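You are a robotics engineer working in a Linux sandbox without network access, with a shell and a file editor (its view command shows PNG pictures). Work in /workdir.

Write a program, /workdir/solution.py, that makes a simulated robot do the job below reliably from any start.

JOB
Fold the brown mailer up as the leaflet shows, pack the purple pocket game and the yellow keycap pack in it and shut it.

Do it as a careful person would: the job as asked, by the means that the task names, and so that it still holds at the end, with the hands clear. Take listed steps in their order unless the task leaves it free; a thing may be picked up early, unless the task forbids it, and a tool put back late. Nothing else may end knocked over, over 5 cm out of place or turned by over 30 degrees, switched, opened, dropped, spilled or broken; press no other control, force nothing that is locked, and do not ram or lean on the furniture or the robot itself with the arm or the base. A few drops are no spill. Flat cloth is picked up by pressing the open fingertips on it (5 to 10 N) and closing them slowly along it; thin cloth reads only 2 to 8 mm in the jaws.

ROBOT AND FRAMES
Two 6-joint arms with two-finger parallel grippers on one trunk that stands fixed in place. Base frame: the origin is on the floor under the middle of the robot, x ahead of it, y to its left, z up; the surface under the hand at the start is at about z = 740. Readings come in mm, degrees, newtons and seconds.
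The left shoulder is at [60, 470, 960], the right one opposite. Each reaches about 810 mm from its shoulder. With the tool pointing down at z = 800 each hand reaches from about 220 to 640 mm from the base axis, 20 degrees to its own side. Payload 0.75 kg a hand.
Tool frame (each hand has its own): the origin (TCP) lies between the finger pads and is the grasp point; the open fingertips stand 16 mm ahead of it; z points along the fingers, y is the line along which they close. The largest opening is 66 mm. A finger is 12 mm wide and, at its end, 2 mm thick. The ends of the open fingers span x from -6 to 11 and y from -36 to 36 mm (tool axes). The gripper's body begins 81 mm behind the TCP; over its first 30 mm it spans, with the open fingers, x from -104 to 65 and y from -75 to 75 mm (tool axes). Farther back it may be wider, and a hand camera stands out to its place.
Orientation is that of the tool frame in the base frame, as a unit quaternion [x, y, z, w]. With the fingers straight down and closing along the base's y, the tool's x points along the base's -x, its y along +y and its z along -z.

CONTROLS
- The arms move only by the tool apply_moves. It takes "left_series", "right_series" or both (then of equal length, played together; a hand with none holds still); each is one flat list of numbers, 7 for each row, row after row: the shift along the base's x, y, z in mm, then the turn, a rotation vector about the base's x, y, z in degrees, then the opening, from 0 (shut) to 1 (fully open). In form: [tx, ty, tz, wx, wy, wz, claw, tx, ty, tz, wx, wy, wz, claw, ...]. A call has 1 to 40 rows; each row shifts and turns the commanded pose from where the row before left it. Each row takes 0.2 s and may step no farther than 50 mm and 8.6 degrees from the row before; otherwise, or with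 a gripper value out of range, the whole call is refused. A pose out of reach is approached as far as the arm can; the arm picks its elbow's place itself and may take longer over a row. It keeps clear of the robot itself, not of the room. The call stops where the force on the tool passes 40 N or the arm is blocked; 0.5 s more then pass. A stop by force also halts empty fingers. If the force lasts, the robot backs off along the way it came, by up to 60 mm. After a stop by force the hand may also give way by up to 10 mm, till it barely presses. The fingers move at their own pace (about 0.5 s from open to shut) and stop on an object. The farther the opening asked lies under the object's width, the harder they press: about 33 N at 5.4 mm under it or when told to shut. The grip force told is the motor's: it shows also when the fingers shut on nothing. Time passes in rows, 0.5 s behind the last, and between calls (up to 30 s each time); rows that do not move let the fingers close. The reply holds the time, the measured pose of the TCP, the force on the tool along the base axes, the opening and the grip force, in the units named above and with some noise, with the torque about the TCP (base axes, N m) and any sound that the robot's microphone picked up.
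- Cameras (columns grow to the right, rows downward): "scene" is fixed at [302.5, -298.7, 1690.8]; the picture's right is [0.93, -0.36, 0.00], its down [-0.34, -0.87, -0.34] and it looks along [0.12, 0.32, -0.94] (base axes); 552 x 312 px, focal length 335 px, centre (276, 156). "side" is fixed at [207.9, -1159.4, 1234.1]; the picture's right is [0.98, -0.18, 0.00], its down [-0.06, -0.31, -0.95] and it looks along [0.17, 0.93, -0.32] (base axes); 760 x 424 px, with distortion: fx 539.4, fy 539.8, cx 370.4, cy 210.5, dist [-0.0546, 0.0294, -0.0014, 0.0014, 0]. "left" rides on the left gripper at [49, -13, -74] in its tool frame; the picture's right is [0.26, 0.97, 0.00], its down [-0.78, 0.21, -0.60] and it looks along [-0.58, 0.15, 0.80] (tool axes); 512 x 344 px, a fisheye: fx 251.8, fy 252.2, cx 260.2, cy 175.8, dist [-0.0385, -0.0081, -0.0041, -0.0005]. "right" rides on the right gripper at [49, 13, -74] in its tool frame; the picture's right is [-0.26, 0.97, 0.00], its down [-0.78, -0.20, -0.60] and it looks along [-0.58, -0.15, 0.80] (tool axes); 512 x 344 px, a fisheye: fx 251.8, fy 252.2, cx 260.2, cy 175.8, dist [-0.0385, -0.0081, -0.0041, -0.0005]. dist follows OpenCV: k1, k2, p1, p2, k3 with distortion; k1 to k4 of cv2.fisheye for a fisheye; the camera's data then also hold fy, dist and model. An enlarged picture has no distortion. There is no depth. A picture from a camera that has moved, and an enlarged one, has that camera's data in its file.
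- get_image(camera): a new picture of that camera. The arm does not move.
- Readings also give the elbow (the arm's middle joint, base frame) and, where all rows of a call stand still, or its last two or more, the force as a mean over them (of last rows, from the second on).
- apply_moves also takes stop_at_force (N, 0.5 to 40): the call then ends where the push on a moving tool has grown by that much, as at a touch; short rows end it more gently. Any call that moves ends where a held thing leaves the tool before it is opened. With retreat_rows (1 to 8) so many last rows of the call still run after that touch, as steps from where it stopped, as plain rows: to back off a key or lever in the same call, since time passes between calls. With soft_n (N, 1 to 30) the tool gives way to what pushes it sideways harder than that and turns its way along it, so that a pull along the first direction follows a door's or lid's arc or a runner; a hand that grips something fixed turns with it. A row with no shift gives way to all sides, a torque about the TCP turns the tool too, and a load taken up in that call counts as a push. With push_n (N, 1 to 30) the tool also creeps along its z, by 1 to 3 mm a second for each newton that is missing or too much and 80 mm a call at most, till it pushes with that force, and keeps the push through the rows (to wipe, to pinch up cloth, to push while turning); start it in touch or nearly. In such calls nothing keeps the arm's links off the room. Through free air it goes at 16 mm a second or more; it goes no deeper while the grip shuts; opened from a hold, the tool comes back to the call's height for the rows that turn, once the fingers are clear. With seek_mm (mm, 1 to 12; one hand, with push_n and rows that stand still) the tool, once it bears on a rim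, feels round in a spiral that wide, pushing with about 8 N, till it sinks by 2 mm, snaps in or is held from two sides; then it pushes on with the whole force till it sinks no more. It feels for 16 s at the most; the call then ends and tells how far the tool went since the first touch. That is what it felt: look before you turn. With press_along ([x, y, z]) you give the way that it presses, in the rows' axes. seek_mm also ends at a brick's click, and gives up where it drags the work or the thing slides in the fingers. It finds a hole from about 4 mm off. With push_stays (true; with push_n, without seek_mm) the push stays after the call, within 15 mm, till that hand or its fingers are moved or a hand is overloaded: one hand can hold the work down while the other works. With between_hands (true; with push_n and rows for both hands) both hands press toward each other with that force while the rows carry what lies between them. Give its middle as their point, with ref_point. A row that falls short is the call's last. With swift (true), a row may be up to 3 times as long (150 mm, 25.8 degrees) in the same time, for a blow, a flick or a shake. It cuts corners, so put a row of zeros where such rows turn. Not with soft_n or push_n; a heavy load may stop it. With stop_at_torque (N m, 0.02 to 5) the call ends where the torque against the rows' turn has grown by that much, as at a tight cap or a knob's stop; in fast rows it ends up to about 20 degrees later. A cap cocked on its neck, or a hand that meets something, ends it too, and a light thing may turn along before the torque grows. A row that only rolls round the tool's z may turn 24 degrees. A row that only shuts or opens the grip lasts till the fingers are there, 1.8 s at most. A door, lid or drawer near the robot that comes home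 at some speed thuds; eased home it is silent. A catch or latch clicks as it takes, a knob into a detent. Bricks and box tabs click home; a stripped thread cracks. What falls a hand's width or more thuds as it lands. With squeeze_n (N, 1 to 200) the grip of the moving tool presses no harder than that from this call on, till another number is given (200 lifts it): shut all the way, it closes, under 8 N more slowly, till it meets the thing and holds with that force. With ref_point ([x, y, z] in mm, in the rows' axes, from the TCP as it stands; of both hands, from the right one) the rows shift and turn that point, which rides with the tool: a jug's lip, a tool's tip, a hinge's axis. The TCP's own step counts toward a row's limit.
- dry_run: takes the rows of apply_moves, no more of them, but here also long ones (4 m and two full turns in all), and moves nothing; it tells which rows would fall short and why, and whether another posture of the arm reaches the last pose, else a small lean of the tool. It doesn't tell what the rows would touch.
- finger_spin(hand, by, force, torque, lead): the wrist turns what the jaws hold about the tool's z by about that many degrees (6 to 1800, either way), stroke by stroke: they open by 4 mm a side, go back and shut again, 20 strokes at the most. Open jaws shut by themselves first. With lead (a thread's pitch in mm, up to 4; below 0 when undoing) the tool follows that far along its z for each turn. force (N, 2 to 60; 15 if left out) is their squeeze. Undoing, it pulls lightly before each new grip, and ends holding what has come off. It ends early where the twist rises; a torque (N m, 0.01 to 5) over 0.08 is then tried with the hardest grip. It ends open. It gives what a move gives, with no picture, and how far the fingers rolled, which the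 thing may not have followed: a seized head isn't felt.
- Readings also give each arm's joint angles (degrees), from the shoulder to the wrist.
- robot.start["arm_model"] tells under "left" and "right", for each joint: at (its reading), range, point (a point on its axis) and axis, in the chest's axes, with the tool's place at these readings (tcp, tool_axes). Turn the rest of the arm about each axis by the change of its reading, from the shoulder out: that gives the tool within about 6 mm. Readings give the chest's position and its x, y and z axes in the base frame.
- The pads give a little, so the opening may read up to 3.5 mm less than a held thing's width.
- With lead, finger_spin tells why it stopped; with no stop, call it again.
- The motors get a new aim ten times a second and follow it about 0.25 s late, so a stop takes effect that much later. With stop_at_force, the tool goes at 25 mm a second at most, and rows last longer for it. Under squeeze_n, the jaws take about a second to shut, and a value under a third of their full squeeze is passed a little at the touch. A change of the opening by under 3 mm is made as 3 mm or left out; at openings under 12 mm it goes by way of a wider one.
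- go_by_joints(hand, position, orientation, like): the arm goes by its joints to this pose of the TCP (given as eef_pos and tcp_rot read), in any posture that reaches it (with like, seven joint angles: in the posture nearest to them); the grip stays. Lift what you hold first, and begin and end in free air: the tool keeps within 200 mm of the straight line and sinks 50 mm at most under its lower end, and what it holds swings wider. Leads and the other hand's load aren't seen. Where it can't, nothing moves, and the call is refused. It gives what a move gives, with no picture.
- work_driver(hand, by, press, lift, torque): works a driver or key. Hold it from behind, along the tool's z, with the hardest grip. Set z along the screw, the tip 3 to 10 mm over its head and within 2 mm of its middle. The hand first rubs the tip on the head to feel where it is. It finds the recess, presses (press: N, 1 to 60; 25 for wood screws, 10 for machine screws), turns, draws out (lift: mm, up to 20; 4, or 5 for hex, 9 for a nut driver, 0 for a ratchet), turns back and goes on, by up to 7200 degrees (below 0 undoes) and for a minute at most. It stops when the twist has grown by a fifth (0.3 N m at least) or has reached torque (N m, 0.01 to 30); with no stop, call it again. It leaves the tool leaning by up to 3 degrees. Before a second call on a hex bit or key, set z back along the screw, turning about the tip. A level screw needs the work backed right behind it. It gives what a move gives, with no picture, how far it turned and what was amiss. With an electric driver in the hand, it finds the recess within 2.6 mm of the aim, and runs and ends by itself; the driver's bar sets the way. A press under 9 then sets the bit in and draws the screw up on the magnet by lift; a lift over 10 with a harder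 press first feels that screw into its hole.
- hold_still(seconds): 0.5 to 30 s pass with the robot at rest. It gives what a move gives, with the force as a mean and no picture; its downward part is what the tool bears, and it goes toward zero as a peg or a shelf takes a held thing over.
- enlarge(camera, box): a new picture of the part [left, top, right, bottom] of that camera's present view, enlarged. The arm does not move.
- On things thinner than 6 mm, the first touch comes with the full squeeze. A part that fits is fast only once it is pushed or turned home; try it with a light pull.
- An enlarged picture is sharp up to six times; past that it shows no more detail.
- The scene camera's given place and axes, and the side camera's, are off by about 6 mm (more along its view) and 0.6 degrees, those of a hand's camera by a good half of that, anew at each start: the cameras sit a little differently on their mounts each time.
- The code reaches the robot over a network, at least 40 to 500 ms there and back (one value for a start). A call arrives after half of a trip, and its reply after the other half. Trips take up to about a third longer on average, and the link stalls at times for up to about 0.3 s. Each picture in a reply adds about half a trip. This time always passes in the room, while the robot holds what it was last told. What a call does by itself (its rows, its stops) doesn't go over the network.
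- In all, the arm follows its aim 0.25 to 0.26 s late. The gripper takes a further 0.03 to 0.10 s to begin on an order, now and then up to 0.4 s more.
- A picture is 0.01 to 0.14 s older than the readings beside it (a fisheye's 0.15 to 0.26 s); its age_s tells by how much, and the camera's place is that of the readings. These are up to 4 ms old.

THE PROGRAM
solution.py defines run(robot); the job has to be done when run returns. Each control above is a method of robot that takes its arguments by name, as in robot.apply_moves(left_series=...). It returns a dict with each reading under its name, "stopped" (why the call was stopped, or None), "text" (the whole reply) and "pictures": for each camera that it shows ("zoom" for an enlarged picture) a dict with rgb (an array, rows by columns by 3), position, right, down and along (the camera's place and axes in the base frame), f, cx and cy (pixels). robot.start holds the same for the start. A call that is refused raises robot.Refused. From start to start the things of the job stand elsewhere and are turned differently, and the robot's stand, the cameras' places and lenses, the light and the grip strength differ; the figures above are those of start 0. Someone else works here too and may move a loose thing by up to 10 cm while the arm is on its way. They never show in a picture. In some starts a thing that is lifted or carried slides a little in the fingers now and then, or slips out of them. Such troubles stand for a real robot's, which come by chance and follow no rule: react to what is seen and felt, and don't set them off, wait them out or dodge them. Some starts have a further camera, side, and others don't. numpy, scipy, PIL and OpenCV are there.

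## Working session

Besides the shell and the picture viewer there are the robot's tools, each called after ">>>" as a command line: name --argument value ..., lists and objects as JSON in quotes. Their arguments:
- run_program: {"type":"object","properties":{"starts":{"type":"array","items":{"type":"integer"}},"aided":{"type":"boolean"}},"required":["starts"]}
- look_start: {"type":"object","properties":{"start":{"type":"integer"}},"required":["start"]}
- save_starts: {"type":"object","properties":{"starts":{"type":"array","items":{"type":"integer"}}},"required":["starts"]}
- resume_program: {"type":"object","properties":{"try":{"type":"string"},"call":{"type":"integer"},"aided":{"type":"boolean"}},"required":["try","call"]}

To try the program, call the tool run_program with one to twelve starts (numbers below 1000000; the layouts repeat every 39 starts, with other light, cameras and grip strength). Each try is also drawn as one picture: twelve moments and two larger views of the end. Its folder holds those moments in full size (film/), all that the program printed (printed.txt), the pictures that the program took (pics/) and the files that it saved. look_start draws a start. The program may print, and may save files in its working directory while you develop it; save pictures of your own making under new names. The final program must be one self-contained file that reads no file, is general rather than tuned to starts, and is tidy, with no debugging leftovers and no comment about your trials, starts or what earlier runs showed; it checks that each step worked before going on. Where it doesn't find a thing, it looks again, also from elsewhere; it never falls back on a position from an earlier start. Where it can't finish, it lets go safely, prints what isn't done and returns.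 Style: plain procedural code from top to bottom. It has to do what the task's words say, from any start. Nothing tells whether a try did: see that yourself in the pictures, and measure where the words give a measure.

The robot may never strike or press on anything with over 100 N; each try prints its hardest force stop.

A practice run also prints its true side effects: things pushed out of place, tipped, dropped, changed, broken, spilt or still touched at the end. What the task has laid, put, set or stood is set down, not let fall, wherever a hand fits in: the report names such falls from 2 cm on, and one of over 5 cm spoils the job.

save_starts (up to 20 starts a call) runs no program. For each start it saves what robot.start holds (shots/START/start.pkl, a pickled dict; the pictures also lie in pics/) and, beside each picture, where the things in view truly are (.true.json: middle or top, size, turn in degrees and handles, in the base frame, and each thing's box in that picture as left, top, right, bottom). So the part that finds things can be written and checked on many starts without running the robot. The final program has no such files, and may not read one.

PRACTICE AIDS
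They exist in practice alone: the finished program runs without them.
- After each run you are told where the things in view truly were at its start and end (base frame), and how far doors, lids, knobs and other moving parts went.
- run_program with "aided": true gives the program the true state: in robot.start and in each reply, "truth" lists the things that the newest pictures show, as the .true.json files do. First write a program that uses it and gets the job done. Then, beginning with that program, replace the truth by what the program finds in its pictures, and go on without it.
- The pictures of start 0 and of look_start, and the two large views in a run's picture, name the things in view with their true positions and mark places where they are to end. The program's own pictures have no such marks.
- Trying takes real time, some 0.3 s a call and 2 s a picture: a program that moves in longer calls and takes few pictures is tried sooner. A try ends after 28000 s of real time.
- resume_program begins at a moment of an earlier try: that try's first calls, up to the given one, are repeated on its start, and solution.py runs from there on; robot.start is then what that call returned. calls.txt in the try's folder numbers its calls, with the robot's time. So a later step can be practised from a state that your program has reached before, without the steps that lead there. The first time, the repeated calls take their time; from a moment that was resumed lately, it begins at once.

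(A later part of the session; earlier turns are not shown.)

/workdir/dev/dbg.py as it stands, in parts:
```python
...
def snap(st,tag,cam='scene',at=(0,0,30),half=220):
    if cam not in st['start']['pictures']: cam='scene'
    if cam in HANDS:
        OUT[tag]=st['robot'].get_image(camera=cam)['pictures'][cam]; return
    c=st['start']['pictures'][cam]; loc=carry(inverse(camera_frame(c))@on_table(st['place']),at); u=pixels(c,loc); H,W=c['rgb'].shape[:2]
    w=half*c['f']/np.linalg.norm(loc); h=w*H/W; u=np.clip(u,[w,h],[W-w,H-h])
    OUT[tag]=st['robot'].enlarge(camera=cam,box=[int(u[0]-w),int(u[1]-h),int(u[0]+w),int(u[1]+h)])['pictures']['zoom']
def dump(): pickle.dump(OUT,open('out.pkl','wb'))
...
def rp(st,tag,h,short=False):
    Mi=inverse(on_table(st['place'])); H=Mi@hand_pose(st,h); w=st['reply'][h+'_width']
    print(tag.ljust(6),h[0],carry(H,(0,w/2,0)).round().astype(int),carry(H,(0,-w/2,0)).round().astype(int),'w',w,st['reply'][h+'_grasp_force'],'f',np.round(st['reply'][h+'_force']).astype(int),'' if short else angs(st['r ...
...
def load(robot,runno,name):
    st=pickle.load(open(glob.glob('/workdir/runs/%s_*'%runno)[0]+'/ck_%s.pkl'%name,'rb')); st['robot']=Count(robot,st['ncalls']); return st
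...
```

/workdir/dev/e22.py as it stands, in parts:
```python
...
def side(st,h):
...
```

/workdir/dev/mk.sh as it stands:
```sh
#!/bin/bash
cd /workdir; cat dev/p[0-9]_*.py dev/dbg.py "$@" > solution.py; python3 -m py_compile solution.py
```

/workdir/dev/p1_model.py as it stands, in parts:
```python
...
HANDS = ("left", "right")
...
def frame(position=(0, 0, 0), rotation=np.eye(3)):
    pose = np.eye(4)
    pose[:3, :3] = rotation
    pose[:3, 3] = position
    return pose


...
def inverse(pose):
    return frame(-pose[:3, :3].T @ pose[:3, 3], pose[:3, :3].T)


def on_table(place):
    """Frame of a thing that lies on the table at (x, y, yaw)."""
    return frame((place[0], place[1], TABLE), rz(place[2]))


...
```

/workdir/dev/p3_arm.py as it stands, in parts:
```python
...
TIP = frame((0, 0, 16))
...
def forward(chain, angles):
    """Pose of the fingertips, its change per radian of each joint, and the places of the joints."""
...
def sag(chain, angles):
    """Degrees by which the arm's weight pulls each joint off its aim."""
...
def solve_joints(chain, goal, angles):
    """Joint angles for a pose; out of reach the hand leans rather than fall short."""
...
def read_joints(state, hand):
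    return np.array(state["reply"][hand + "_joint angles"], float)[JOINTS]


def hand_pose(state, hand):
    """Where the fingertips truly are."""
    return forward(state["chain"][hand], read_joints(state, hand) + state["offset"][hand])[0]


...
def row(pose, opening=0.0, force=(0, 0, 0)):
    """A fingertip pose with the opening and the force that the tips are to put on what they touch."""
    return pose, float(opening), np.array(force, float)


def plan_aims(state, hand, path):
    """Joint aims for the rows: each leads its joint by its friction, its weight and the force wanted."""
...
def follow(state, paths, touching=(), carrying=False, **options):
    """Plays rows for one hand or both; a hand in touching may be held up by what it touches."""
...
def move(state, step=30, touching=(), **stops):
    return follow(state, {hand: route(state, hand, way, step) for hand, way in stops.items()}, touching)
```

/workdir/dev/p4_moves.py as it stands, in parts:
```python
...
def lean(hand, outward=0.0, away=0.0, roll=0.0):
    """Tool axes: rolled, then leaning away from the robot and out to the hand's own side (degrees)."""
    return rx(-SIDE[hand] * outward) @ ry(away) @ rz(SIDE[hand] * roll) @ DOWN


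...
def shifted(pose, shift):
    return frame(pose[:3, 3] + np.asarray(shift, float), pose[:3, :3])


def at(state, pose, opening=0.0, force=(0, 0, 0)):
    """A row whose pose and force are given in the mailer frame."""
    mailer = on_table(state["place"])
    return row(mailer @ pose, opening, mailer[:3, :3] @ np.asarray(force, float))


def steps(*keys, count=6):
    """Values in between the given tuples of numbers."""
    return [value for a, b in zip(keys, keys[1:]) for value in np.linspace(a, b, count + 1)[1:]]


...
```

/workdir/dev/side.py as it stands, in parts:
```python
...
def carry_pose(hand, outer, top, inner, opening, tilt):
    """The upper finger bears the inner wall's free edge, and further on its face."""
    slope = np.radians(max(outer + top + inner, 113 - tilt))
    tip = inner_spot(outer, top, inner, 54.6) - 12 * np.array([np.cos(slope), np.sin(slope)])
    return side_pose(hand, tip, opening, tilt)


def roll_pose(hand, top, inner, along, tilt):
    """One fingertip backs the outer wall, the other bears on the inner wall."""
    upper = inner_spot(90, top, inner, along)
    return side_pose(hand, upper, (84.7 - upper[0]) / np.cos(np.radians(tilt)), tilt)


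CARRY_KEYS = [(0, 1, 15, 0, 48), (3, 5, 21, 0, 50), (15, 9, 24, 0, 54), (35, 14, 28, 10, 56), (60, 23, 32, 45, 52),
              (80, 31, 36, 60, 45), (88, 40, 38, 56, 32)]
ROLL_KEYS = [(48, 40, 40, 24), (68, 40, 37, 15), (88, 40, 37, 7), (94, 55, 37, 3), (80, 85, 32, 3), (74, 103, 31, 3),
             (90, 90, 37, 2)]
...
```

```bash
cd /workdir; cat dev/p2_vision.py; cat dev/e9.py dev/e16.py; cat runs/046*/printed.txt; cat runs/045*/printed.txt
```

```text
# ---------------------------------------------------------------- finding the mailer in pictures

def prepare(picture, camera):
    """A picture with its camera's frame and the colour channel that tells card from table."""
    rgb = cv2.GaussianBlur(picture["rgb"].astype(np.float32), (0, 0), 0.8)
    return {"picture": picture, "camera": camera, "rgb": rgb, "tint": tint(rgb)}


def silhouette(view, to_camera, folds):
    """Mask of the mailer as the camera would see it, at twice the picture's size."""
    height, width = view["tint"].shape
    mask = np.zeros((2 * height, 2 * width), np.uint8)
    for name, pose in panel_frames(folds).items():
        outline = PANELS[name][3]
        steps = np.linspace(0, 1, 6, endpoint=False)[None, :, None]
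        dense = (outline[:, None] + (np.roll(outline, -1, 0) - outline)[:, None] * steps).reshape(-1, 2)
        for z in (0, CARD / 2, CARD):
            local = carry(to_camera @ pose, np.column_stack([dense, np.full(len(dense), z)]))
            corners = np.clip(pixels(view["picture"], local), -5000, 5000) * 2 + 0.5
            cv2.fillPoly(mask, [np.round(corners * 8).astype(np.int32)], 1, shift=3)
    if all(abs(angle) < 20 for name, angle in folds.items() if "outer" in name):
        for slot in SLOTS:
            hole = np.ones_like(mask)
            for z in (0, CARD):
                local = carry(to_camera, np.column_stack([slot, np.full(4, z)]))
                corners = np.clip(pixels(view["picture"], local), -5000, 5000) * 2 + 0.5
                hole &= cv2.fillPoly(np.zeros_like(mask), [np.round(corners * 8).astype(np.int32)], 1, shift=3)
    return mask


def outline_matches(view, to_camera, folds, reach):
    """Pairs points of the model's silhouette with the card-to-table edges near them."""
    picture = view["picture"]
    height, width = view["tint"].shape
    mask = silhouette(view, to_camera, folds)
    names, points, spots, normals = [], [], [], []
    for name, pose in panel_frames(folds).items():
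        rim, tangent = RIMS[name]
        local = carry(to_camera @ pose, rim)
        spot = pixels(picture, local)
        along = pixels(picture, carry(to_camera @ pose, rim + tangent)) - spot
        normal = along[:, ::-1] * [1, -1] / (np.linalg.norm(along, axis=1, keepdims=True) + 1e-9)
        covered = [sample(mask, ((spot + normal * d) * 2 + 0.5)[None])[0] > 0 for d in (1.0, 3.0, -1.0, -3.0)]
        outward, inward = ~(covered[0] | covered[1]), ~(covered[2] | covered[3])
        normal[inward] *= -1
        keep = (outward != inward) & (local[:, 2] > 15)
        keep &= (spot > 3).all(1) & (spot < [width - 4, height - 4]).all(1)
        other = (spot.reshape(-1, 2, 2)[:, ::-1].reshape(-1, 2) - spot)
        keep &= (other * normal).sum(1) <= 0
        names += [name] * int(keep.sum())
        points.append(rim[keep]), spots.append(spot[keep]), normals.append(normal[keep])
    names, points, spots, normals = np.array(names), np.vstack(points), np.vstack(spots), np.vstack(normals)
    if not len(points):
        return names, points, spots, normals, 0
    steps = np.arange(-reach - 3, reach + 3.01, 0.5)
    line = sample(view["tint"], spots[:, None] + normals[:, None] * steps[None, :, None])
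    inside, outside = line[:, :-12], line[:, 12:]
    middle, span = view.get("levels", (0.0, 0.16))
    clear = np.minimum(inside - middle, middle - outside) > 0.22 * span
    half = (inside + outside) / 2
    before, after = line[:, 6:-6] - half, line[:, 7:-5] - half
    crossing = clear & (before >= 0) & (after < 0)
    offsets = steps[6:-6] + 0.5 * before / np.where(crossing, before - after, 1)
    best = np.where(crossing, np.abs(offsets), np.inf).argmin(1)
    rows = np.arange(len(best))
    found = crossing[rows, best]
    targets = spots + normals * offsets[rows, best][:, None]
    return names[found], points[found], targets[found], normals[found], len(found)


def learn_levels(view, to_camera, folds):
    """Tint halfway between card and table in this picture, and the step between them."""
    mask = silhouette(view, to_camera, folds)[::2, ::2]
    near = cv2.dilate(mask, np.ones((41, 41), np.uint8)) > 0
    values = view["tint"][near & (view["rgb"].sum(-1) > 150)]
    if len(values) > 200:
        low, high = np.percentile(values, [8, 88])
        view["levels"] = ((low + high) / 2, max(high - low, 0.09))


def fit_outline(views, pose_of, folds_of, guess, spread, reaches):
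    """Least squares of the silhouettes in all views; pose_of(x, k) takes the mailer into camera k."""
    guess, spread = np.array(guess, float), np.array(spread, float)
    x = guess.copy()
    for k, view in enumerate(views):
        learn_levels(view, pose_of(x, k), folds_of(x))
    for reach in reaches:
        matches = [outline_matches(view, pose_of(x, k), folds_of(x), reach) for k, view in enumerate(views)]

        def misses(y):
            frames = panel_frames(folds_of(y))
            parts = [np.zeros(0)]
            for k, (names, points, targets, normals, _) in enumerate(matches):
                local, to_camera = np.zeros_like(points), pose_of(y, k)
                for name in set(names):
                    local[names == name] = carry(to_camera @ frames[name], points[names == name])
                parts.append(((pixels(views[k]["picture"], local) - targets) * normals).sum(1))
            return np.concatenate(parts)

        miss = misses(x)
        slope = np.column_stack([(misses(x + step) - miss) / 0.02 for step in 0.02 * np.eye(len(x))])
        move, scale = np.zeros(len(x)), max(0.8, reach / 4)
        for _ in range(6):
            weight = 1 / (1 + ((miss + slope @ move) / scale) ** 2) ** 2 / (2 * scale) ** 2
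            normal = slope.T @ (slope * weight[:, None]) + np.diag(spread ** -2)
            move = -np.linalg.solve(normal, slope.T @ (weight * miss) + (x - guess) / spread ** 2)
        x = x + move
    close = np.abs(misses(x)) < 1.2
    names = np.concatenate([m[0] for m in matches]).astype(str)
    return {"x": x, "error": np.sqrt(np.diag(np.linalg.inv(normal))), "information": normal,
            "hits": int(close.sum()), "tried": sum(m[4] for m in matches), "names": names[close],
            "rms": float(np.sqrt(np.mean(misses(x)[close] ** 2))) if close.any() else 9.0}


def top_view(view, centre, half, cell, height):
    """The picture laid out on a level plane: rows along x, columns along y."""
    steps = np.arange(-half, half + cell / 2, cell)
    xs, ys = np.meshgrid(centre[0] + steps, centre[1] + steps, indexing="ij")
    local = carry(inverse(view["camera"]), np.stack([xs, ys, np.full_like(xs, height)], -1))
    spots = pixels(view["picture"], local)
    spots[local[..., 2] < 0.3 * np.linalg.norm(local, axis=-1)] = -9
    return sample(view["rgb"], spots)


def search_blank(view, centre, slack, yaws):
    """Best (x, y, yaw) of the flat blank by its colour, and how much of it was seen (0 to 1)."""
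    cell, size = 4.0, 70
    top = top_view(view, centre, slack + size * cell, cell, TABLE + CARD)
    shade = tint(top)
    bright = top.sum(-1) > 120
    middle = np.mean(np.percentile(shade[bright], [15, 92])) if bright.sum() > 100 else 0.0
    votes = (np.clip((shade - middle) / 0.04, -1, 1) * bright).astype(np.float32)
    best = (-np.inf, None)
    for yaw in yaws:
        shape = np.zeros((2 * size + 1,) * 2, np.uint8)
        for panel in PANELS.values():
            corners = (panel[3] @ rz(yaw)[:2, :2].T / cell + size)[:, ::-1]
            cv2.fillPoly(shape, [np.round(corners * 8).astype(np.int32)], 1, shift=3)
        stencil = 2.0 * shape - cv2.dilate(shape, np.ones((11, 11), np.uint8))
        scores = cv2.matchTemplate(votes, stencil.astype(np.float32), cv2.TM_CCORR) / np.abs(stencil).sum()
        row, column = np.unravel_index(scores.argmax(), scores.shape)
        if scores[row, column] > best[0]:
            place = (centre[0] - slack + row * cell, centre[1] - slack + column * cell, yaw)
            best = (float(scores[row, column]), np.array(place, float))
    return best[1], best[0]
def run(robot):
    robot=Count(robot); st=setup20(robot); p=lambda *a: P(st,*a)
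    try:
        move(st,left=[row(p(0,420,260))],right=[row(p(0,-420,260))]); robot.get_image(camera='scene')
        h='right'; o='left'; s=-1
        H=frame((5,-s*134,2),lean(o,33,0,90))
        move(st,**{o:[at(st,shifted(H,(0,-s*60,120)),60),at(st,shifted(H,(0,0,30)),60)]}); press_down(st,o,H,60,15); rp(st,'hold',o)
        slide(st,o,H,60,(300,-65,0)); follow(st,{o:[at(st,H,60,(0,0,-20))]},HANDS); rp(st,'slid',o); st['place']=trueplace(st['reply'])
        move(st,**{h:[at(st,frame((150,s*150,150),lean(h,0,-15)),66)]})
        hook(st,h,h+' wing',(171,s*119.5),lean(h,0,-15),29,gap=6)
        ck(st,'a')
        G=lambda b,w,d,op,F=(0,0,0): at(st,wing_grip(h,b,w,d),op,F)
        move(st,20,**{h:[at(st,frame((150,s*130,120),lean(h,10,0,60)),50),at(st,shifted(wing_grip(h,0,43,70),(0,0,30)),50),G(0,43,62,50)]}); print(read_joints(st,h))
        follow(st,{h:[G(0,43,d,op) for d,op in steps((62,50),(48,56),(31,46),(22,16),count=4)]},HANDS); rp(st,'fork',h)
        follow(st,{h:[G(0,43,22,0)]*4},HANDS,squeeze_n=20); rp(st,'pinch',h)
        ck(st,'b')
        for a,b in (((0,43),(30,30)),((30,30),(60,10)),((60,10),(90,0))):
            follow(st,{h:[G(*k,22,0) for k in steps(a,b)]},HANDS); rp(st,'up',h)
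        ck(st,'c')
        slide(st,o,H,60,(402,0,0),{h:(wing_grip(h,90,0,22),0)}); follow(st,{o:[at(st,H,60,(0,0,-20))]},HANDS)
        rp(st,'drag',h); rp(st,'drag',o); ck(st,'d'); st['place']=trueplace(st['reply'])
        for a,b in (((90,0),(110,0)),((110,0),(130,0)),((130,0),(148,-3))):
            follow(st,{h:[G(*k,22,0) for k in steps(a,b)]},HANDS); rp(st,'over',h)
        wait(st,4)
        follow(st,{h:[G(*k,22,0) for k in steps((148,-3),(88,-6),count=10)]},HANDS); rp(st,'back',h)
        follow(st,{h:[G(88,0,d,40) for d in (22,22,22,35,50,70,90)]},HANDS,squeeze_n=200); rp(st,'free',h); snap(st,'free','side',(50,0,80)); snap(st,'free2','scene',(50,0,80))
        ck(st,'e')
    finally: dump()
def ear(st,h,wall,F,top=138):
    s=SIDE[h]; name=h+' '+wall+' ear'; sg={'front':-1,'back':1}[wall]
    def A(a,clear=0,r=None):
        away=np.interp(a,(50,130),{'front':(-15,6),'back':(-12,-24)}[wall])
        r=r or np.interp(a,(60,top),(24,14))
        return against({**F,name:a},name,(sg*(52.5+r),s*119),lean(h,48,away),clear)
    pre=shifted(A(-25,8),(0,s*45,35))
    move(st,30,**{h:[at(st,frame((-40 if wall=='front' else 10,s*190,130),pre[:3,:3]),0),at(st,pre,0),at(st,A(-25,8),0)]})
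    st['robot'].get_image(camera='scene')
    follow(st,{h:[at(st,A(*k)) for k in steps((-25,8),(-25,0),count=2)+steps((-25,0),(65,0),(top,0),count=8)]},HANDS); rp(st,'top',h)
    wait(st,4)
    follow(st,{h:[at(st,A(*k,14)) for k in steps((top,0),(65,4),count=8)]+[at(st,shifted(A(65,4,14),(0,s*d,d*.8))) for d in (15,40,70)]},HANDS)
def hold(st,h,force=26):
    s=SIDE[h]; H=frame((0,s*134,2),lean(h,33,0,90))
    move(st,30,**{h:[at(st,shifted(H,(0,s*40,90)),60),at(st,shifted(H,(0,0,25)),60)]}); press_down(st,h,H,60,force); rp(st,'hold',h)
def run(robot):
    st=load(robot,'028','a'); p=lambda *a: P(st,*a)
    try:
        h='right'; o='left'; s=-1
        H=frame((0,-s*134,2),lean(o,33,0,90))
        follow(st,{o:[at(st,H,60,(0,0,-f)) for f in (23,26)]},HANDS)
        def B(a,clear=0,f=0): return at(st,against({'back':a},'back',(102,s*58),lean(h,np.interp(a,(90,140),(52,30)),np.interp(a,(90,140),(22,6))),clear),0,(0,0,-f))
        pre=B(77,14)
        move(st,30,**{h:[at(st,frame((-40,s*200,130),lean(h,40,0,0))),row(shifted(pre[0],(0,s*110,50))),pre]}); st['robot'].get_image(camera='scene')
        follow(st,{h:[B(*k) for k in steps((77,14),(77,0),count=3)+steps((77,0),(115,0),(138,0),count=6)]},HANDS)
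        for a,f in ((146,8),(152,14),(156,19),(159,23)):
            follow(st,{h:[B(a,0,f)]*2},HANDS); rp(st,'f%d'%f,h)
        wait(st,3); rp(st,'wait',h)
        follow(st,{h:[B(*k) for k in steps((159,0,23),(140,0,0),count=3)+steps((140,0),(110,0),(88,10),count=5)]+[row(shifted(B(88,10)[0],(0,s*d,d*.4))) for d in (20,50,80,110)]},HANDS); rp(st,'free',h); ck(st,'a')
        st['place']=trueplace(st['reply'])
        Rf=lean(h,25,-15,-90); v=-s*50
        def E(psi,d,op,out=0,dz=0): return at(st,finger_at(carry(about_crease('front',psi),(-109.5,v,0))+Rf[:,2]*d+[-out,0,dz],Rf,op,(1,0,0)),op)
        def T(r,psi,op,dz=0,f=0): return at(st,finger_at(carry(about_crease('front',psi),(-52.5-r,v,0))+[0,0,dz],Rf,op,(1,0,0)),op,(0,0,-f))
        move(st,30,**{h:[at(st,frame((-60,s*200,130),lean(h,40,0,0)),50),E(12,7,50,8,90),E(12,7,50,8,30),E(12,8,50,8)]}); st['robot'].get_image(camera='scene')
        follow(st,{h:[E(*k) for k in steps((12,8,50,8),(12,8,50,0),count=2)+steps((12,8,50,0),(45,7,50,0),count=8)]},HANDS)
        follow(st,{h:[E(*k) for k in steps((45,7,50),(72,13,50),count=7)]+[T(*k) for k in steps((44,75,50),(46,120,30),(50,140,24),count=7)]},HANDS); rp(st,'140',h)
        for a,f in ((146,8),(152,14),(156,19),(159,23)):
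            follow(st,{h:[T(50,a,24,0,f)]*2},HANDS); rp(st,'f%d'%f,h)
        wait(st,3); rp(st,'wait',h)
        follow(st,{h:[T(*k) for k in steps((50,159,24,0,23),(48,141,28,0,0),count=3)+steps((48,141,28),(46,110,40),(50,80,50),count=5)]+[T(50,80,50,dz) for dz in (15,35,60)]},HANDS); rp(st,'free',h)
        ck(st,'b')
        st['place']=trueplace(st['reply']); F={'front':88,'back':88}
        for wall in ('front','back'): ear(st,'right',wall,F)
        hold(st,'right',18); lift(st,'left',(0,40,90))
        for wall in ('front','back'): ear(st,'left',wall,F)
        move(st,left=[at(st,frame((-40,260,150),lean('left',20)))])
        snap(st,'free','scene',(0,0,30),170); wait(st,.5); rep(st,'end')
        ck(st,'c')
    finally: dump()
free   l [ 1 88 34] [ 1 58 36] w 30.2 1.0 f [-2  1  1] [16] [382  -9 741] 3.0 t0 F:84 lfe:89 lbe:89 lo:88 lt:78 li:77 lw:0 rfe:93 rbe:93 rt:1 
t_elbow: [162.0, 271.1, 1168.1]
right_eef_pos: [383.1, -90.2, 760.1]
right_tcp_rot: [0.996, 0.07, 0.049, 0.031]
right_force: [0.0, -4.4, 9.8]
right_wrist_torque: [0.37, -0.09, -0.04]
right_width: 59.7
right_grasp_force: 0.1
right_joint angles: [52.2, 44.0, 0.0, 82.0, -8.1, 53.2, -131.1]
right_elbow: [214.0, -272.2, 1135.2]
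left joints allow a turn about the tool's z of: [270.0, -70.0]
chest position: [0.1, -0.0, 960.0]
chest axes: [[1.0, 0.0, 0.0001], [0.0, 1.0, 0.0001], [-0.0001, -0.0001, 1.0]]
[-3.00048008 69.16407835 36.24819589] {'left': np.float64(1.0316913519232136), 'right': np.float64(0.8661020415479752)}
every row is in reach
lift   l [ 1 87 35] [ 1 57 37] w 30.0 0.7 f [0 1 0] [16] [382  -3 741] 3.0 t0 F:84 B:83 lfe:89 lbe:88 lo:87 lt:74 li:70 lw:0 rfe:93 rbe:93 rw:6 
free   l [ 0 89 33] [ 0 59 35] w 30.2 0.8 f [-2  5  0] [16] [380   0 742] 3.0 t0 F:84 B:83 lfe:89 lbe:89 lo:87 lt:73 li:72 lw:0 rfe:93 rbe:93 rw:6 
35     l [ -1 150  74] [ -1 145  82] w 10.1 0.0 f [2 0 0] [16] [380  -4 741] 4.0 t0 F:85 lfe:93 lbe:92 lo:36 lt:11 li:30 lw:0 rfe:93 rbe:93 rt:1 
88     l [ 0 89 47] [ 1 41 78] w 57.4 0.2 f [-1  2  1] [16] [380  -4 741] 4.0 t0 lfe:93 lbe:93 lo:90 lt:38 li:33 lw:0 rfe:93 rbe:93 rt:1 
CK leftb 112 t 335.6
128    l [-1 80 39] [-1 41 44] w 39.3 4.3 f [-2  8 -1] [16] [381  -7 742] 4.0 t0 F:85 lfe:101 lbe:99 lo:91 lt:73 li:50 lw:0 rfe:93 rbe:93 rt:1 
150    l [ 1 78 38] [ 1 49 41] w 29.1 3.4 f [-2  4  2] [16] [382  -9 741] 3.0 t0 F:84 lfe:91 lbe:91 lo:90 lt:76 li:62 lw:0 rfe:93 rbe:93 rt:1 
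CK leftc 116 t 344.0
165    l [ 1 79 35] [ 1 61 37] w 17.9 2.3 f [ 2 -2 -3] [16] [382  -9 741] 3.0 t0 F:84 lfe:91 lbe:90 lo:89 lt:89 li:71 lw:0 rfe:93 rbe:93 rt:1 

177    l [-1 79 36] [-1 64 38] w 14.6 13.4 f [1 1 0] [16] [381  -9 742] 4.0 t0 F:84 lfe:89 lbe:89 lo:88 lt:82 li:83 lw:0 rfe:93 rbe:93 rt:1 

180    l [-1 77 37] [-1 63 38] w 14.1 23.7 f [-4 10  2] [16] [382  -9 742] 3.0 t0 F:84 lfe:90 lbe:90 lo:90 lt:78 li:88 lw:0 rfe:93 rbe:93 rt:1 

pinch  l [ 0 78 36] [ 0 64 37] w 14.1 11.2 f [-4  4  4] [16] [382  -9 741] 3.0 t0 F:84 lfe:90 lbe:90 lo:89 lt:79 li:88 lw:0 rfe:93 rbe:93 rt:1 

CK leftd 121 t 353.4
free   l [ 1 88 34] [ 1 58 36] w 30.2 0.4 f [-2  2  1] [16] [382  -9 741] 3.0 t0 F:84 lfe:89 lbe:89 lo:88 lt:78 li:77 lw:0 rfe:93 rbe:93 rt:1 
```

```bash
cd /workdir; cat > dev/t2.py <<'E'
exec(open('/workdir/dev/geo.py').read()); exec(open('/workdir/dev/side.py').read())
st=pickle.load(open(glob.glob('/workdir/runs/045_*')[0]+'/ck_leftd.pkl','rb')); h='left'
M=on_table(st['place']); Mi=inverse(M); print(st['place'])
pose,op=roll_pose(h,*ROLL_KEYS[-1]); print(pose[:3,3],op)
ch=st['chain'][h]; off=st['offset'][h]; q=read_joints(st,h); print('read',q)
w=solve_joints(ch,M@pose,q+off); print('want',w-off,(Mi@forward(ch,w)[0])[:3,3])
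aims,ang,_=plan_aims(st,h,[row(M@pose,4)]*4)
for a in aims[-4:]: print(a,(Mi@forward(ch,a+off)[0])[:3,3],(Mi@forward(ch,a)[0])[:3,3])
print(sag(ch,q)); print((Mi@st['command'][h]@TIP)[:3,3]); print((Mi@hand_pose(st,h))[:3,3])
qc=solve_joints(ch,st['command'][h]@TIP,q); print('cmd',qc, 'diff',q-qc-sag(ch,q))
E
python3 dev/t2.py
```

```text
[380.  -4.   4.]
[-1.  79.8 21.4] 9.80597353412845
read [ 63.1  35.8  97.3 -44.5  37.7 103.2]
want [ 62.8  37.4  97.6 -44.1  37.7 102.8] [-1.  79.8 21.4]
[ 62.6  37.1  97.5 -44.   37.6 102.6] [ 0.6 78.9 24.2] [-4.5 75.1 25.5]
[ 62.6  37.1  97.5 -44.   37.6 102.6] [ 0.6 78.9 24.2] [-4.5 75.1 25.5]
[ 62.6  37.1  97.5 -44.   37.6 102.6] [ 0.6 78.9 24.2] [-4.5 75.1 25.5]
[ 62.8  36.1  97.2 -44.2  37.7 102.8] [ 2.1 73.  34.9] [-3.  69.2 36.2]
[ 0.   1.3  0.5  0.1 -0.   0. ]
[-3.  69.2 36.2]
[ 0.3 71.4 36.9]
cmd [ 62.8  36.1  97.2 -44.2  37.7 102.8] diff [ 0.3 -1.5 -0.3 -0.4  0.   0.4]
```

```bash
cd /workdir; cat > dev/t2.py <<'E'
exec(open('/workdir/dev/geo.py').read()); exec(open('/workdir/dev/side.py').read())
h='left'
for name in ('leftb','leftc','leftd'):
    st=pickle.load(open(glob.glob('/workdir/runs/045_*')[0]+'/ck_%s.pkl'%name,'rb'))
    M=on_table(st['place']); Mi=inverse(M); pose,op,F=st['last'][h]
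    ch=st['chain'][h]; off=st['offset'][h]; q=read_joints(st,h)
    w=solve_joints(ch,pose,q+off)-off
    print(name,'want',(Mi@pose)[:3,3],'is',(Mi@hand_pose(st,h))[:3,3],'dq',q-w,'q',q,'sag',sag(ch,q),st['reply']['left_force'],st['reply']['left_wrist_torque'])
for k in CARRY_KEYS: print(k,carry_pose(h,*k)[0][:3,3])
E
python3 dev/t2.py; cat runs/045*/calls.txt | tail -16 | cut -c1-200; ls runs/045*/film runs/046*/pics
```

```text
leftb want [-1.  63.8 60.8] is [ 0.5 64.9 62.5] dq [-0.2 -0.3  0.1 -0.2 -0.   0.5] q [ 47.3  27.6 107.7  42.5  17.   18.9] sag [ 0.   1.1  0.5 -0.   0.1  0. ] [-1.3, 2.4, 0.6] [-0.14, -0.11, 0.16]
leftc want [-1.  70.4 26.4] is [ 0.6 63.1 39.7] dq [ 0.1 -1.4 -0.1 -0.2 -0.4  0.2] q [ 63.2  36.1  95.9 -43.4  37.6 102.4] sag [0.  1.3 0.5 0.1 0.  0. ] [-1.8, 4.2, 1.9] [0.06, -0.06, -0.04]
leftd want [-1.  79.8 21.4] is [ 0.3 71.4 36.9] dq [ 0.3 -1.6 -0.3 -0.4  0.   0.4] q [ 63.1  35.8  97.3 -44.5  37.7 103.2] sag [ 0.   1.3  0.5  0.1 -0.   0. ] [-3.9, 3.7, 4.0] [-0.16, -0.01, -0.12]
(0, 1, 15, 0, 48) [ -1.  194.9   4.4]
(3, 5, 21, 0, 50) [ -1.  190.   19.9]
(15, 9, 24, 0, 54) [ -1.  176.   48.3]
(35, 14, 28, 10, 56) [ -1.  148.3  76.4]
(60, 23, 32, 45, 52) [ -1.  109.8  79.2]
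(80, 31, 36, 60, 45) [-1.  77.  67.3]
(88, 40, 38, 56, 32) [-1.  63.8 60.8]
107 315.3 s hold_still
108 317.9 s apply_moves
109 326.5 s apply_moves
110 326.6 s get_image
111 331.4 s apply_moves
112 335.6 s apply_moves
113 338.9 s apply_moves
114 340.2 s apply_moves
115 342.2 s apply_moves
116 344.0 s apply_moves
117 346.1 s apply_moves
118 347.5 s apply_moves
119 349.4 s apply_moves
120 351.4 s apply_moves
121 353.4 s apply_moves
122 355.3 s apply_moves
runs/045_start20/film:
00_271s.png
01_286s.png
02_286s.png
03_302s.png
04_302s.png
05_326s.png
06_326s.png
07_327s.png
08_327s.png
09_344s.png
10_344s.png
11_355s.png

runs/046_start20/pics:
170_zoom.json
170_zoom.png
171_zoom.json
171_zoom.png
172_left.json
172_left.png
173_right.json
173_right.png
```

```bash
cd /workdir; cat > dev/e25.py <<'E'
def run(robot):
    st=load(robot,'045','leftd'); h='left'
    try:
        pose=roll_pose(h,*ROLL_KEYS[-1])[0]
        follow(st,{h:[at(st,pose,30)]*4},HANDS,squeeze_n=200); rp(st,'free',h)
        for k in range(6):
            st['reply']=st['robot'].apply_moves(left_series=[0,3,-6,0,0,0,30/66]+[0,0,0,0,0,0,30/66]*3); rp(st,'d%d'%k,h); print('   ',read_joints(st,h),st['reply']['left_wrist_torque'])
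        snap(st,'a','side',(-30,70,80),150); snap(st,'b','scene',(-30,70,80),150)
    finally: dump()
E
dev/mk.sh dev/side.py dev/ears.py dev/e25.py
```

```text
(no output)
```

>>> resume_program --try "045_start20" --call 121 --aided true

```text
start 20: the program ran to its end; ended at 364 s after 9 calls; force stops 0; side effects: mailer is still touched; mailer left inner is still touched; picture: runs/047_start20/film.png
truly, at the start (base frame, mm): brown mailer middle [316.0, -14.0, 741.0], turned -88.0 degrees; purple pocket game middle [437.0, 232.0, 748.0], turned 35.0 degrees; brown mailer inside top [320.0, -14.0, 743.0], turned -88.0 degrees; yellow keycap pack middle [402.0, -379.0, 748.0], turned -41.0 degrees; brown mailer left outer wall middle [313.0, 98.0, 741.0], turned to -0.0 degrees (shut 90.0, open 0.0); brown mailer left wall top middle [312.0, 130.0, 741.0], turned to 0.0 degrees (shut 90.0, open 0.0); brown mailer left inner wall middle [311.0, 161.0, 741.0], turned to 0.0 degrees (shut 90.0, open 0.0); brown mailer left back ear middle [392.0, 91.0, 741.0], turned to 0.0 degrees (shut 90.0, open 0.0); brown mailer right inner wall middle [321.0, -189.0, 741.0], turned to 0.0 degrees (shut 90.0, open 0.0); brown mailer left front ear middle [233.0, 86.0, 741.0], turned to -0.0 degrees (shut 90.0, open 0.0); brown mailer right wall top middle [320.0, -158.0, 741.0], turned to 0.0 degrees (shut 90.0, open 0.0); brown mailer right back ear middle [399.0, -115.0, 741.0], turned to 0.0 degrees (shut 90.0, open 0.0); brown mailer back wall middle [397.0, -12.0, 741.0], turned to -0.0 degrees (shut 90.0, open 0.0); brown mailer left lid wing middle [474.0, 83.0, 741.0], turned to 0.0 degrees (shut 90.0, open 0.0); brown mailer right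 outer wall middle [319.0, -126.0, 741.0], turned to -0.0 degrees (shut 90.0, open 0.0); brown mailer right lid wing middle [480.0, -102.0, 741.0], turned to 0.0 degrees (shut 90.0, open 0.0)
truly, at the end (base frame, mm): brown mailer middle [381.0, -8.0, 741.0], turned -87.0 degrees; purple pocket game middle [437.0, 232.0, 748.0], turned 35.0 degrees; brown mailer inside top [385.0, -8.0, 743.0], turned -87.0 degrees; yellow keycap pack middle [402.0, -379.0, 748.0], turned -41.0 degrees; brown mailer left outer wall middle [377.0, 76.0, 770.0], turned to 88.8 degrees (shut 90.0, open 0.0); brown mailer left inner wall middle [378.0, 63.0, 772.0], turned to 83.0 degrees (shut 90.0, open 0.0); brown mailer left front ear middle [345.0, 71.0, 771.0], turned to 89.3 degrees (shut 90.0, open 0.0); brown mailer left wall top middle [377.0, 73.0, 799.0], turned to 83.4 degrees (shut 90.0, open 0.0); brown mailer right front ear middle [353.0, -88.0, 771.0], turned to 93.4 degrees (shut 90.0, open 0.0); brown mailer right outer wall middle [387.0, -120.0, 742.0], turned to 0.3 degrees (shut 90.0, open 0.0); brown mailer right back ear middle [418.0, -85.0, 771.0], turned to 93.1 degrees (shut 90.0, open 0.0); brown mailer left back ear middle [410.0, 74.0, 771.0], turned to 89.3 degrees (shut 90.0, open 0.0); brown mailer right wall top middle [389.0, -152.0, 742.0], turned to 1.1 degrees (shut 90.0, open 0.0); brown mailer right inner wall middle [390.0, -183.0, 743.0], turned to -0.0 degrees (shut 90.0, open 0.0); brown mailer front wall middle [326.0, -11.0, 770.0], turned to 84.8 degrees (shut 90.0, open 0.0); brown mailer back wall middle [437.0, -5.0, 770.0], turned to 83.8 degrees (shut 90.0, open 0.0)
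truly, parts that move: brown mailer left outer wall turns from 90 (shut) to 0 (open) degrees: -0 at the start, -0 to 89.3 on the way, 88.8 at the end; brown mailer left wall top turns from 90 (shut) to 0 (open) degrees: 0 at the start, 0 to 83.6 on the way, 83.4 at the end; brown mailer left inner wall turns from 90 (shut) to 0 (open) degrees: 0 at the start, 0 to 88.6 on the way, 83 at the end; brown mailer left back ear turns from 90 (shut) to 0 (open) degrees: 0 at the start, 0 to 90 on the way, 89.3 at the end; brown mailer right inner wall turns from 90 (shut) to 0 (open) degrees: 0 at the start, 0 to 0 on the way, -0 at the end; brown mailer left front ear turns from 90 (shut) to 0 (open) degrees: -0 at the start, -0 to 90 on the way, 89.3 at the end; brown mailer right wall top turns from 90 (shut) to 0 (open) degrees: 0 at the start, 0 to 1.1 on the way, 1.1 at the end; brown mailer right back ear turns from 90 (shut) to 0 (open) degrees: 0 at the start, 0 to 93.2 on the way, 93.1 at the end
free   l [ 1 88 34] [ 1 58 36] w 30.2 1.0 f [-2  1  1] [16] [382  -9 741] 3.0 t0 F:84 lfe:89 lbe:89 lo:88 lt:78 li:77 lw:0 rfe:93 rbe:93 rt:1 
d0     l [ 2 87 34] [ 2 57 36] w 30.2 0.8 f [ 1 -3  2] [16] [382  -9 741] 3.0 t0 F:84 lfe:89 lbe:89 lo:87 lt:77 li:74 lw:0 rfe:93 rbe:93 rt:1 
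    [ 62.9  35.9  97.7 -45.6  36.9 104.4] [0.09, 0.03, 0.08]
d1     l [ 2 88 32] [ 2 58 34] w 30.2 0.3 f [ 0 -2  4] [16] [382  -9 741] 3.0 t0 F:84 lfe:89 lbe:89 lo:88 lt:78 li:78 lw:0 rfe:93 rbe:93 rt:1 
    [ 62.9  35.9  98.5 -46.8  36.  105.8] [0.05, 0.03, 0.1]
d2     l [ 3 90 27] [ 3 60 29] w 30.2 0.7 f [ 0 -3  4] [16] [382  -9 741] 3.0 t0 F:84 lfe:89 lbe:89 lo:88 lt:82 li:82 lw:0 rfe:93 rbe:93 rt:1 
    [ 62.7  36.3  99.1 -48.   35.1 107.1] [0.14, 0.0, 0.12]
d3     l [ 4 91 23] [ 4 61 26] w 30.6 1.3 f [ 1 -4  4] [16] [382  -9 741] 3.0 t0 F:84 lfe:89 lbe:89 lo:88 lt:83 li:82 lw:0 rfe:93 rbe:93 rt:1 
    [ 62.5  36.6  99.6 -49.3  34.1 108.4] [0.05, 0.01, 0.14]
d4     l [ 4 91 19] [ 4 61 22] w 31.0 2.1 f [ 2 -5  7] [16] [382  -9 741] 3.0 t0 F:84 lfe:89 lbe:89 lo:88 lt:83 li:82 lw:0 rfe:93 rbe:93 rt:1 
    [ 62.5  36.9 100.1 -50.8  33.2 110. ] [0.01, -0.02, 0.11]
d5     l [ 4 91 15] [ 3 60 18] w 31.4 2.9 f [ 1 -9  7] [16] [382  -8 741] 3.0 t0 F:84 B:83 lfe:89 lbe:89 lo:88 lt:83 li:83 rfe:93 rbe:93 rt:1 
    [ 62.5  37.3 100.6 -52.4  32.1 111.6] [-0.03, -0.01, 0.1]
```

```bash
cd /workdir; cat > dev/t2.py <<'E'
exec(open('/workdir/dev/geo.py').read()); exec(open('/workdir/dev/side.py').read())
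np.set_printoptions(precision=2)
h='left'
st=pickle.load(open(glob.glob('/workdir/runs/045_*')[0]+'/ck_leftd.pkl','rb'))
ch=st['chain'][h]; C=st['command'][h]
Q=[[62.9,35.9,97.7,-45.6,36.9,104.4],[62.9,35.9,98.5,-46.8,36.,105.8],[62.7,36.3,99.1,-48.,35.1,107.1],[62.5,36.6,99.6,-49.3,34.1,108.4],[62.5,36.9,100.1,-50.8,33.2,110.],[62.5,37.3,100.6,-52.4,32.1,111.6]]
for k,q in enumerate(Q):
    q=np.array(q); a=solve_joints(ch,shifted(C,np.array([0,3,-6])*(k+1))@TIP,q); print(a,q-a,sag(ch,q))
E
python3 dev/t2.py; sed -n 1,200p dev/cal6.py | head -60
```

```text
[ 62.6   36.48  97.89 -45.26  36.78 104.03] [ 0.3  -0.58 -0.19 -0.34  0.12  0.37] [ 0.    1.25  0.45  0.06 -0.    0.  ]
[ 62.42  36.92  98.6  -46.38  35.89 105.26] [ 0.48 -1.02 -0.1  -0.42  0.11  0.54] [ 0.    1.25  0.44  0.06 -0.01  0.  ]
[ 62.24  37.39  99.27 -47.56  35.02 106.55] [ 0.46 -1.09 -0.17 -0.44  0.08  0.55] [ 0.    1.25  0.44  0.06 -0.01  0.  ]
[ 62.06  37.87  99.92 -48.81  34.17 107.9 ] [ 0.44 -1.27 -0.32 -0.49 -0.07  0.5 ] [ 0.    1.25  0.43  0.06 -0.01  0.  ]
[ 61.87  38.38 100.54 -50.11  33.34 109.3 ] [ 0.63 -1.48 -0.44 -0.69 -0.14  0.7 ] [ 0.    1.24  0.43  0.06 -0.02  0.  ]
[ 61.68  38.92 101.13 -51.48  32.53 110.76] [ 0.82 -1.62 -0.53 -0.92 -0.43  0.84] [ 0.    1.24  0.42  0.06 -0.02  0.  ]
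import pickle,numpy as np
from scipy.optimize import minimize
DATA=pickle.load(open('/workdir/dev/fr.pkl','rb'))
def sim(Q,C,f,creep):
    e=0;err=[]
    for i in range(1,len(Q)):
        dc=C[i]-C[i-1]; dq=Q[i]-Q[i-1]
        ep=np.clip(e+dc,-f,f)*(1-creep); dqp=e+dc-ep
        err.append(dq-dqp)
        en=np.clip(e+dc-dq,-f,f)
        e=ep if abs(e+dc)>f+0.15 else 0.5*(ep+en)
    return np.array(err)
for (d,h),(Q,C,G) in DATA.items():
    s=''
    for j in range(6):
        best=min((np.mean(np.abs(sim(Q[:,j],C[:,j],f,c))),f,c) for f in np.arange(0,1.8,.05) for c in (0,.1,.2))
        s+=' | f %.2f c %.1f err %.2f (raw %.2f)'%(best[1],best[2],best[0],np.mean(np.abs(np.diff(Q[:,j]-C[:,j]))))
    print(h[0],s)
```

```bash
cd /workdir; cat > dev/e25.py <<'E'
def miss(st,h,tag):
    ch=st['chain'][h]; q=read_joints(st,h); w=solve_joints(ch,st['last'][h][0],q+st['offset'][h])-st['offset'][h]
    print(tag,(q-w).round(2),q.round(),st['reply'][h+'_force'],st['reply']['stopped'])
def run(robot):
    st=load(robot,'045','leftd'); h='left'
    try:
        pose=roll_pose(h,*ROLL_KEYS[-1])[0]
        follow(st,{h:[at(st,pose,30)]*4},HANDS,squeeze_n=200); miss(st,h,'free')
        def go(p,tag): move(st,20,HANDS,left=[at(st,p,30)]); miss(st,h,tag)
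        go(shifted(pose,(0,0,110)),'up'); go(shifted(pose,(0,0,70)),'down'); go(shifted(pose,(0,0,110)),'up')
        for a in (-15,0):
            p=frame(pose[:3,3],lean(h,2,a))
            go(shifted(p,(0,0,130)),'up%d'%a); go(shifted(p,(0,0,90)),'down%d'%a)
        p=frame((0,200,0),lean(h,20,0))
        go(shifted(p,(0,0,130)),'up'); go(shifted(p,(0,0,60)),'down')
    finally: dump()
E
dev/mk.sh dev/side.py dev/ears.py dev/e25.py
```

```text
(no output)
```

>>> resume_program --try "045_start20" --call 121

```text
start 20: the program ran to its end; ended at 372 s after 10 calls; force stops 0; side effects: mailer is still touched; picture: runs/048_start20/film.png
truly, at the start (base frame, mm): brown mailer middle [316.0, -14.0, 741.0], turned -88.0 degrees; purple pocket game middle [437.0, 232.0, 748.0], turned 35.0 degrees; brown mailer inside top [320.0, -14.0, 743.0], turned -88.0 degrees; yellow keycap pack middle [402.0, -379.0, 748.0], turned -41.0 degrees; brown mailer left outer wall middle [313.0, 98.0, 741.0], turned to -0.0 degrees (shut 90.0, open 0.0); brown mailer left wall top middle [312.0, 130.0, 741.0], turned to 0.0 degrees (shut 90.0, open 0.0); brown mailer left inner wall middle [311.0, 161.0, 741.0], turned to 0.0 degrees (shut 90.0, open 0.0); brown mailer left back ear middle [392.0, 91.0, 741.0], turned to 0.0 degrees (shut 90.0, open 0.0); brown mailer right inner wall middle [321.0, -189.0, 741.0], turned to 0.0 degrees (shut 90.0, open 0.0); brown mailer left front ear middle [233.0, 86.0, 741.0], turned to -0.0 degrees (shut 90.0, open 0.0); brown mailer right wall top middle [320.0, -158.0, 741.0], turned to 0.0 degrees (shut 90.0, open 0.0); brown mailer right back ear middle [399.0, -115.0, 741.0], turned to 0.0 degrees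 (shut 90.0, open 0.0); brown mailer back wall middle [397.0, -12.0, 741.0], turned to -0.0 degrees (shut 90.0, open 0.0); brown mailer left lid wing middle [474.0, 83.0, 741.0], turned to 0.0 degrees (shut 90.0, open 0.0); brown mailer right outer wall middle [319.0, -126.0, 741.0], turned to -0.0 degrees (shut 90.0, open 0.0); brown mailer right lid wing middle [480.0, -102.0, 741.0], turned to 0.0 degrees (shut 90.0, open 0.0)
truly, at the end (base frame, mm): brown mailer middle [381.0, -8.0, 741.0], turned -87.0 degrees; purple pocket game middle [437.0, 232.0, 748.0], turned 35.0 degrees; brown mailer inside top [385.0, -8.0, 743.0], turned -87.0 degrees; yellow keycap pack middle [402.0, -379.0, 748.0], turned -41.0 degrees; brown mailer right front ear middle [353.0, -88.0, 771.0], turned to 93.4 degrees (shut 90.0, open 0.0); brown mailer right outer wall middle [387.0, -120.0, 742.0], turned to 0.3 degrees (shut 90.0, open 0.0); brown mailer right back ear middle [418.0, -85.0, 771.0], turned to 93.1 degrees (shut 90.0, open 0.0); brown mailer right wall top middle [389.0, -151.0, 742.0], turned to 1.0 degrees (shut 90.0, open 0.0); brown mailer right inner wall middle [391.0, -183.0, 743.0], turned to -0.0 degrees (shut 90.0, open 0.0); brown mailer left wall top middle [375.0, 110.0, 790.0], turned to 50.0 degrees (shut 90.0, open 0.0); brown mailer front wall middle [326.0, -11.0, 770.0], turned to 84.8 degrees (shut 90.0, open 0.0); brown mailer back wall middle [437.0, -5.0, 770.0], turned to 83.8 degrees (shut 90.0, open 0.0); brown mailer right lid wing middle [448.0, -97.0, 850.0], turned to 6.3 degrees (shut 90.0, open 0.0); brown mailer left inner wall middle [377.0, 85.0, 806.0], turned to 49.6 degrees (shut 90.0, open 0.0); brown mailer left outer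 wall middle [376.0, 93.0, 764.0], turned to 51.6 degrees (shut 90.0, open 0.0); brown mailer left lid wing middle [440.0, 88.0, 849.0], turned to 0.9 degrees (shut 90.0, open 0.0)
truly, parts that move: brown mailer left outer wall turns from 90 (shut) to 0 (open) degrees: -0 at the start, -0 to 89.3 on the way, 51.6 at the end; brown mailer left wall top turns from 90 (shut) to 0 (open) degrees: 0 at the start, 0 to 79.2 on the way, 50 at the end; brown mailer left inner wall turns from 90 (shut) to 0 (open) degrees: 0 at the start, 0 to 88.6 on the way, 49.6 at the end; brown mailer left back ear turns from 90 (shut) to 0 (open) degrees: 0 at the start, 0 to 90 on the way, 87.9 at the end; brown mailer right inner wall turns from 90 (shut) to 0 (open) degrees: 0 at the start, 0 to 0 on the way, -0 at the end; brown mailer left front ear turns from 90 (shut) to 0 (open) degrees: -0 at the start, -0 to 90 on the way, 89.1 at the end; brown mailer right wall top turns from 90 (shut) to 0 (open) degrees: 0 at the start, 0 to 1.1 on the way, 1 at the end; brown mailer right back ear turns from 90 (shut) to 0 (open) degrees: 0 at the start, 0 to 93.2 on the way, 93.1 at the end
free [ 0.12 -1.46 -0.31  0.23 -0.08 -0.04] [ 63.  36.  97. -44.  38. 103.] [-2.1, 2.3, 0.0] None
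up [-0.18 -0.48 -1.32 -0.05  0.32 -0.1 ] [ 63.  24.  93. -34.  50.  89.] [2.4, -3.0, -0.9] None
down [ 0.12 -1.2  -0.49  0.2  -0.05 -0.16] [ 63.  28.  96. -37.  45.  94.] [-1.9, 2.9, -1.0] None
up [ 0.02 -0.28 -1.32  0.15  0.22 -0.4 ] [ 63.  25.  93. -34.  50.  89.] [3.3, -5.4, 0.0] None
up-15 [ 0.22 -0.38 -1.58  0.23  0.43  0.02] [ 57.  25.  83. -13.  60.  69.] [-0.1, 1.0, -1.1] None
down-15 [ 0.12 -0.44 -1.29 -0.04  0.41  0.64] [ 57.  28.  87. -14.  54.  71.] [-1.3, 3.0, -1.4] None
up0 [ 0.05 -0.45 -1.72  0.07  0.78  0.43] [51. 30. 73.  2. 72. 57.] [-4.1, 5.6, -3.3] None
down0 [ 0.05 -0.53 -1.55 -0.08  0.59  0.57] [51. 33. 76.  1. 66. 57.] [0.4, -0.4, 0.6] None
up [ 0.17 -0.85 -1.13  0.29  0.44  1.1 ] [ 34.   9. 114.  23.  44.  26.] [1.4, -1.2, 0.1] None
down [-0.03 -1.12 -0.44  0.03  0.51  1.06] [ 34.  18. 118.  29.  32.  18.] [-2.6, 1.9, -1.4] None
```

```bash
cd /workdir; cat >> dev/dbg.py <<'E'
def miss(st,h,tag):
    ch=st['chain'][h]; q=read_joints(st,h); w=solve_joints(ch,st['last'][h][0],q+st['offset'][h])-st['offset'][h]
    print(tag,(q-w).round(2),q.round(),(hand_pose(st,h)[:3,3]-st['last'][h][0][:3,3]).round(1),st['reply'][h+'_force'],st['reply']['stopped'])
def prose(st): return ' | '.join(l for l in st['reply']['text'].split('\n') if not re.match(r'(left|right|chest|clock)[_ :]',l))
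E
cat > dev/e25.py <<'E'
def run(robot):
    st=load(robot,'045','leftb'); h='left'; s=1
    Q=lambda *k: at(st,*roll_pose(h,*k),(0,-s*1.5,0))
    try:
        K=ROLL_KEYS
        rows=[Q(*K[0])]+[Q(*k) for k in steps(*K[:3],count=4)]
        aims=plan_aims(st,h,rows)[0]
        for a in aims: print(a.round(1))
        follow(st,{h:rows},HANDS); miss(st,h,'128'); print(prose(st))
    finally: dump()
E
dev/mk.sh dev/side.py dev/ears.py dev/e25.py
```

```text
(no output)
```

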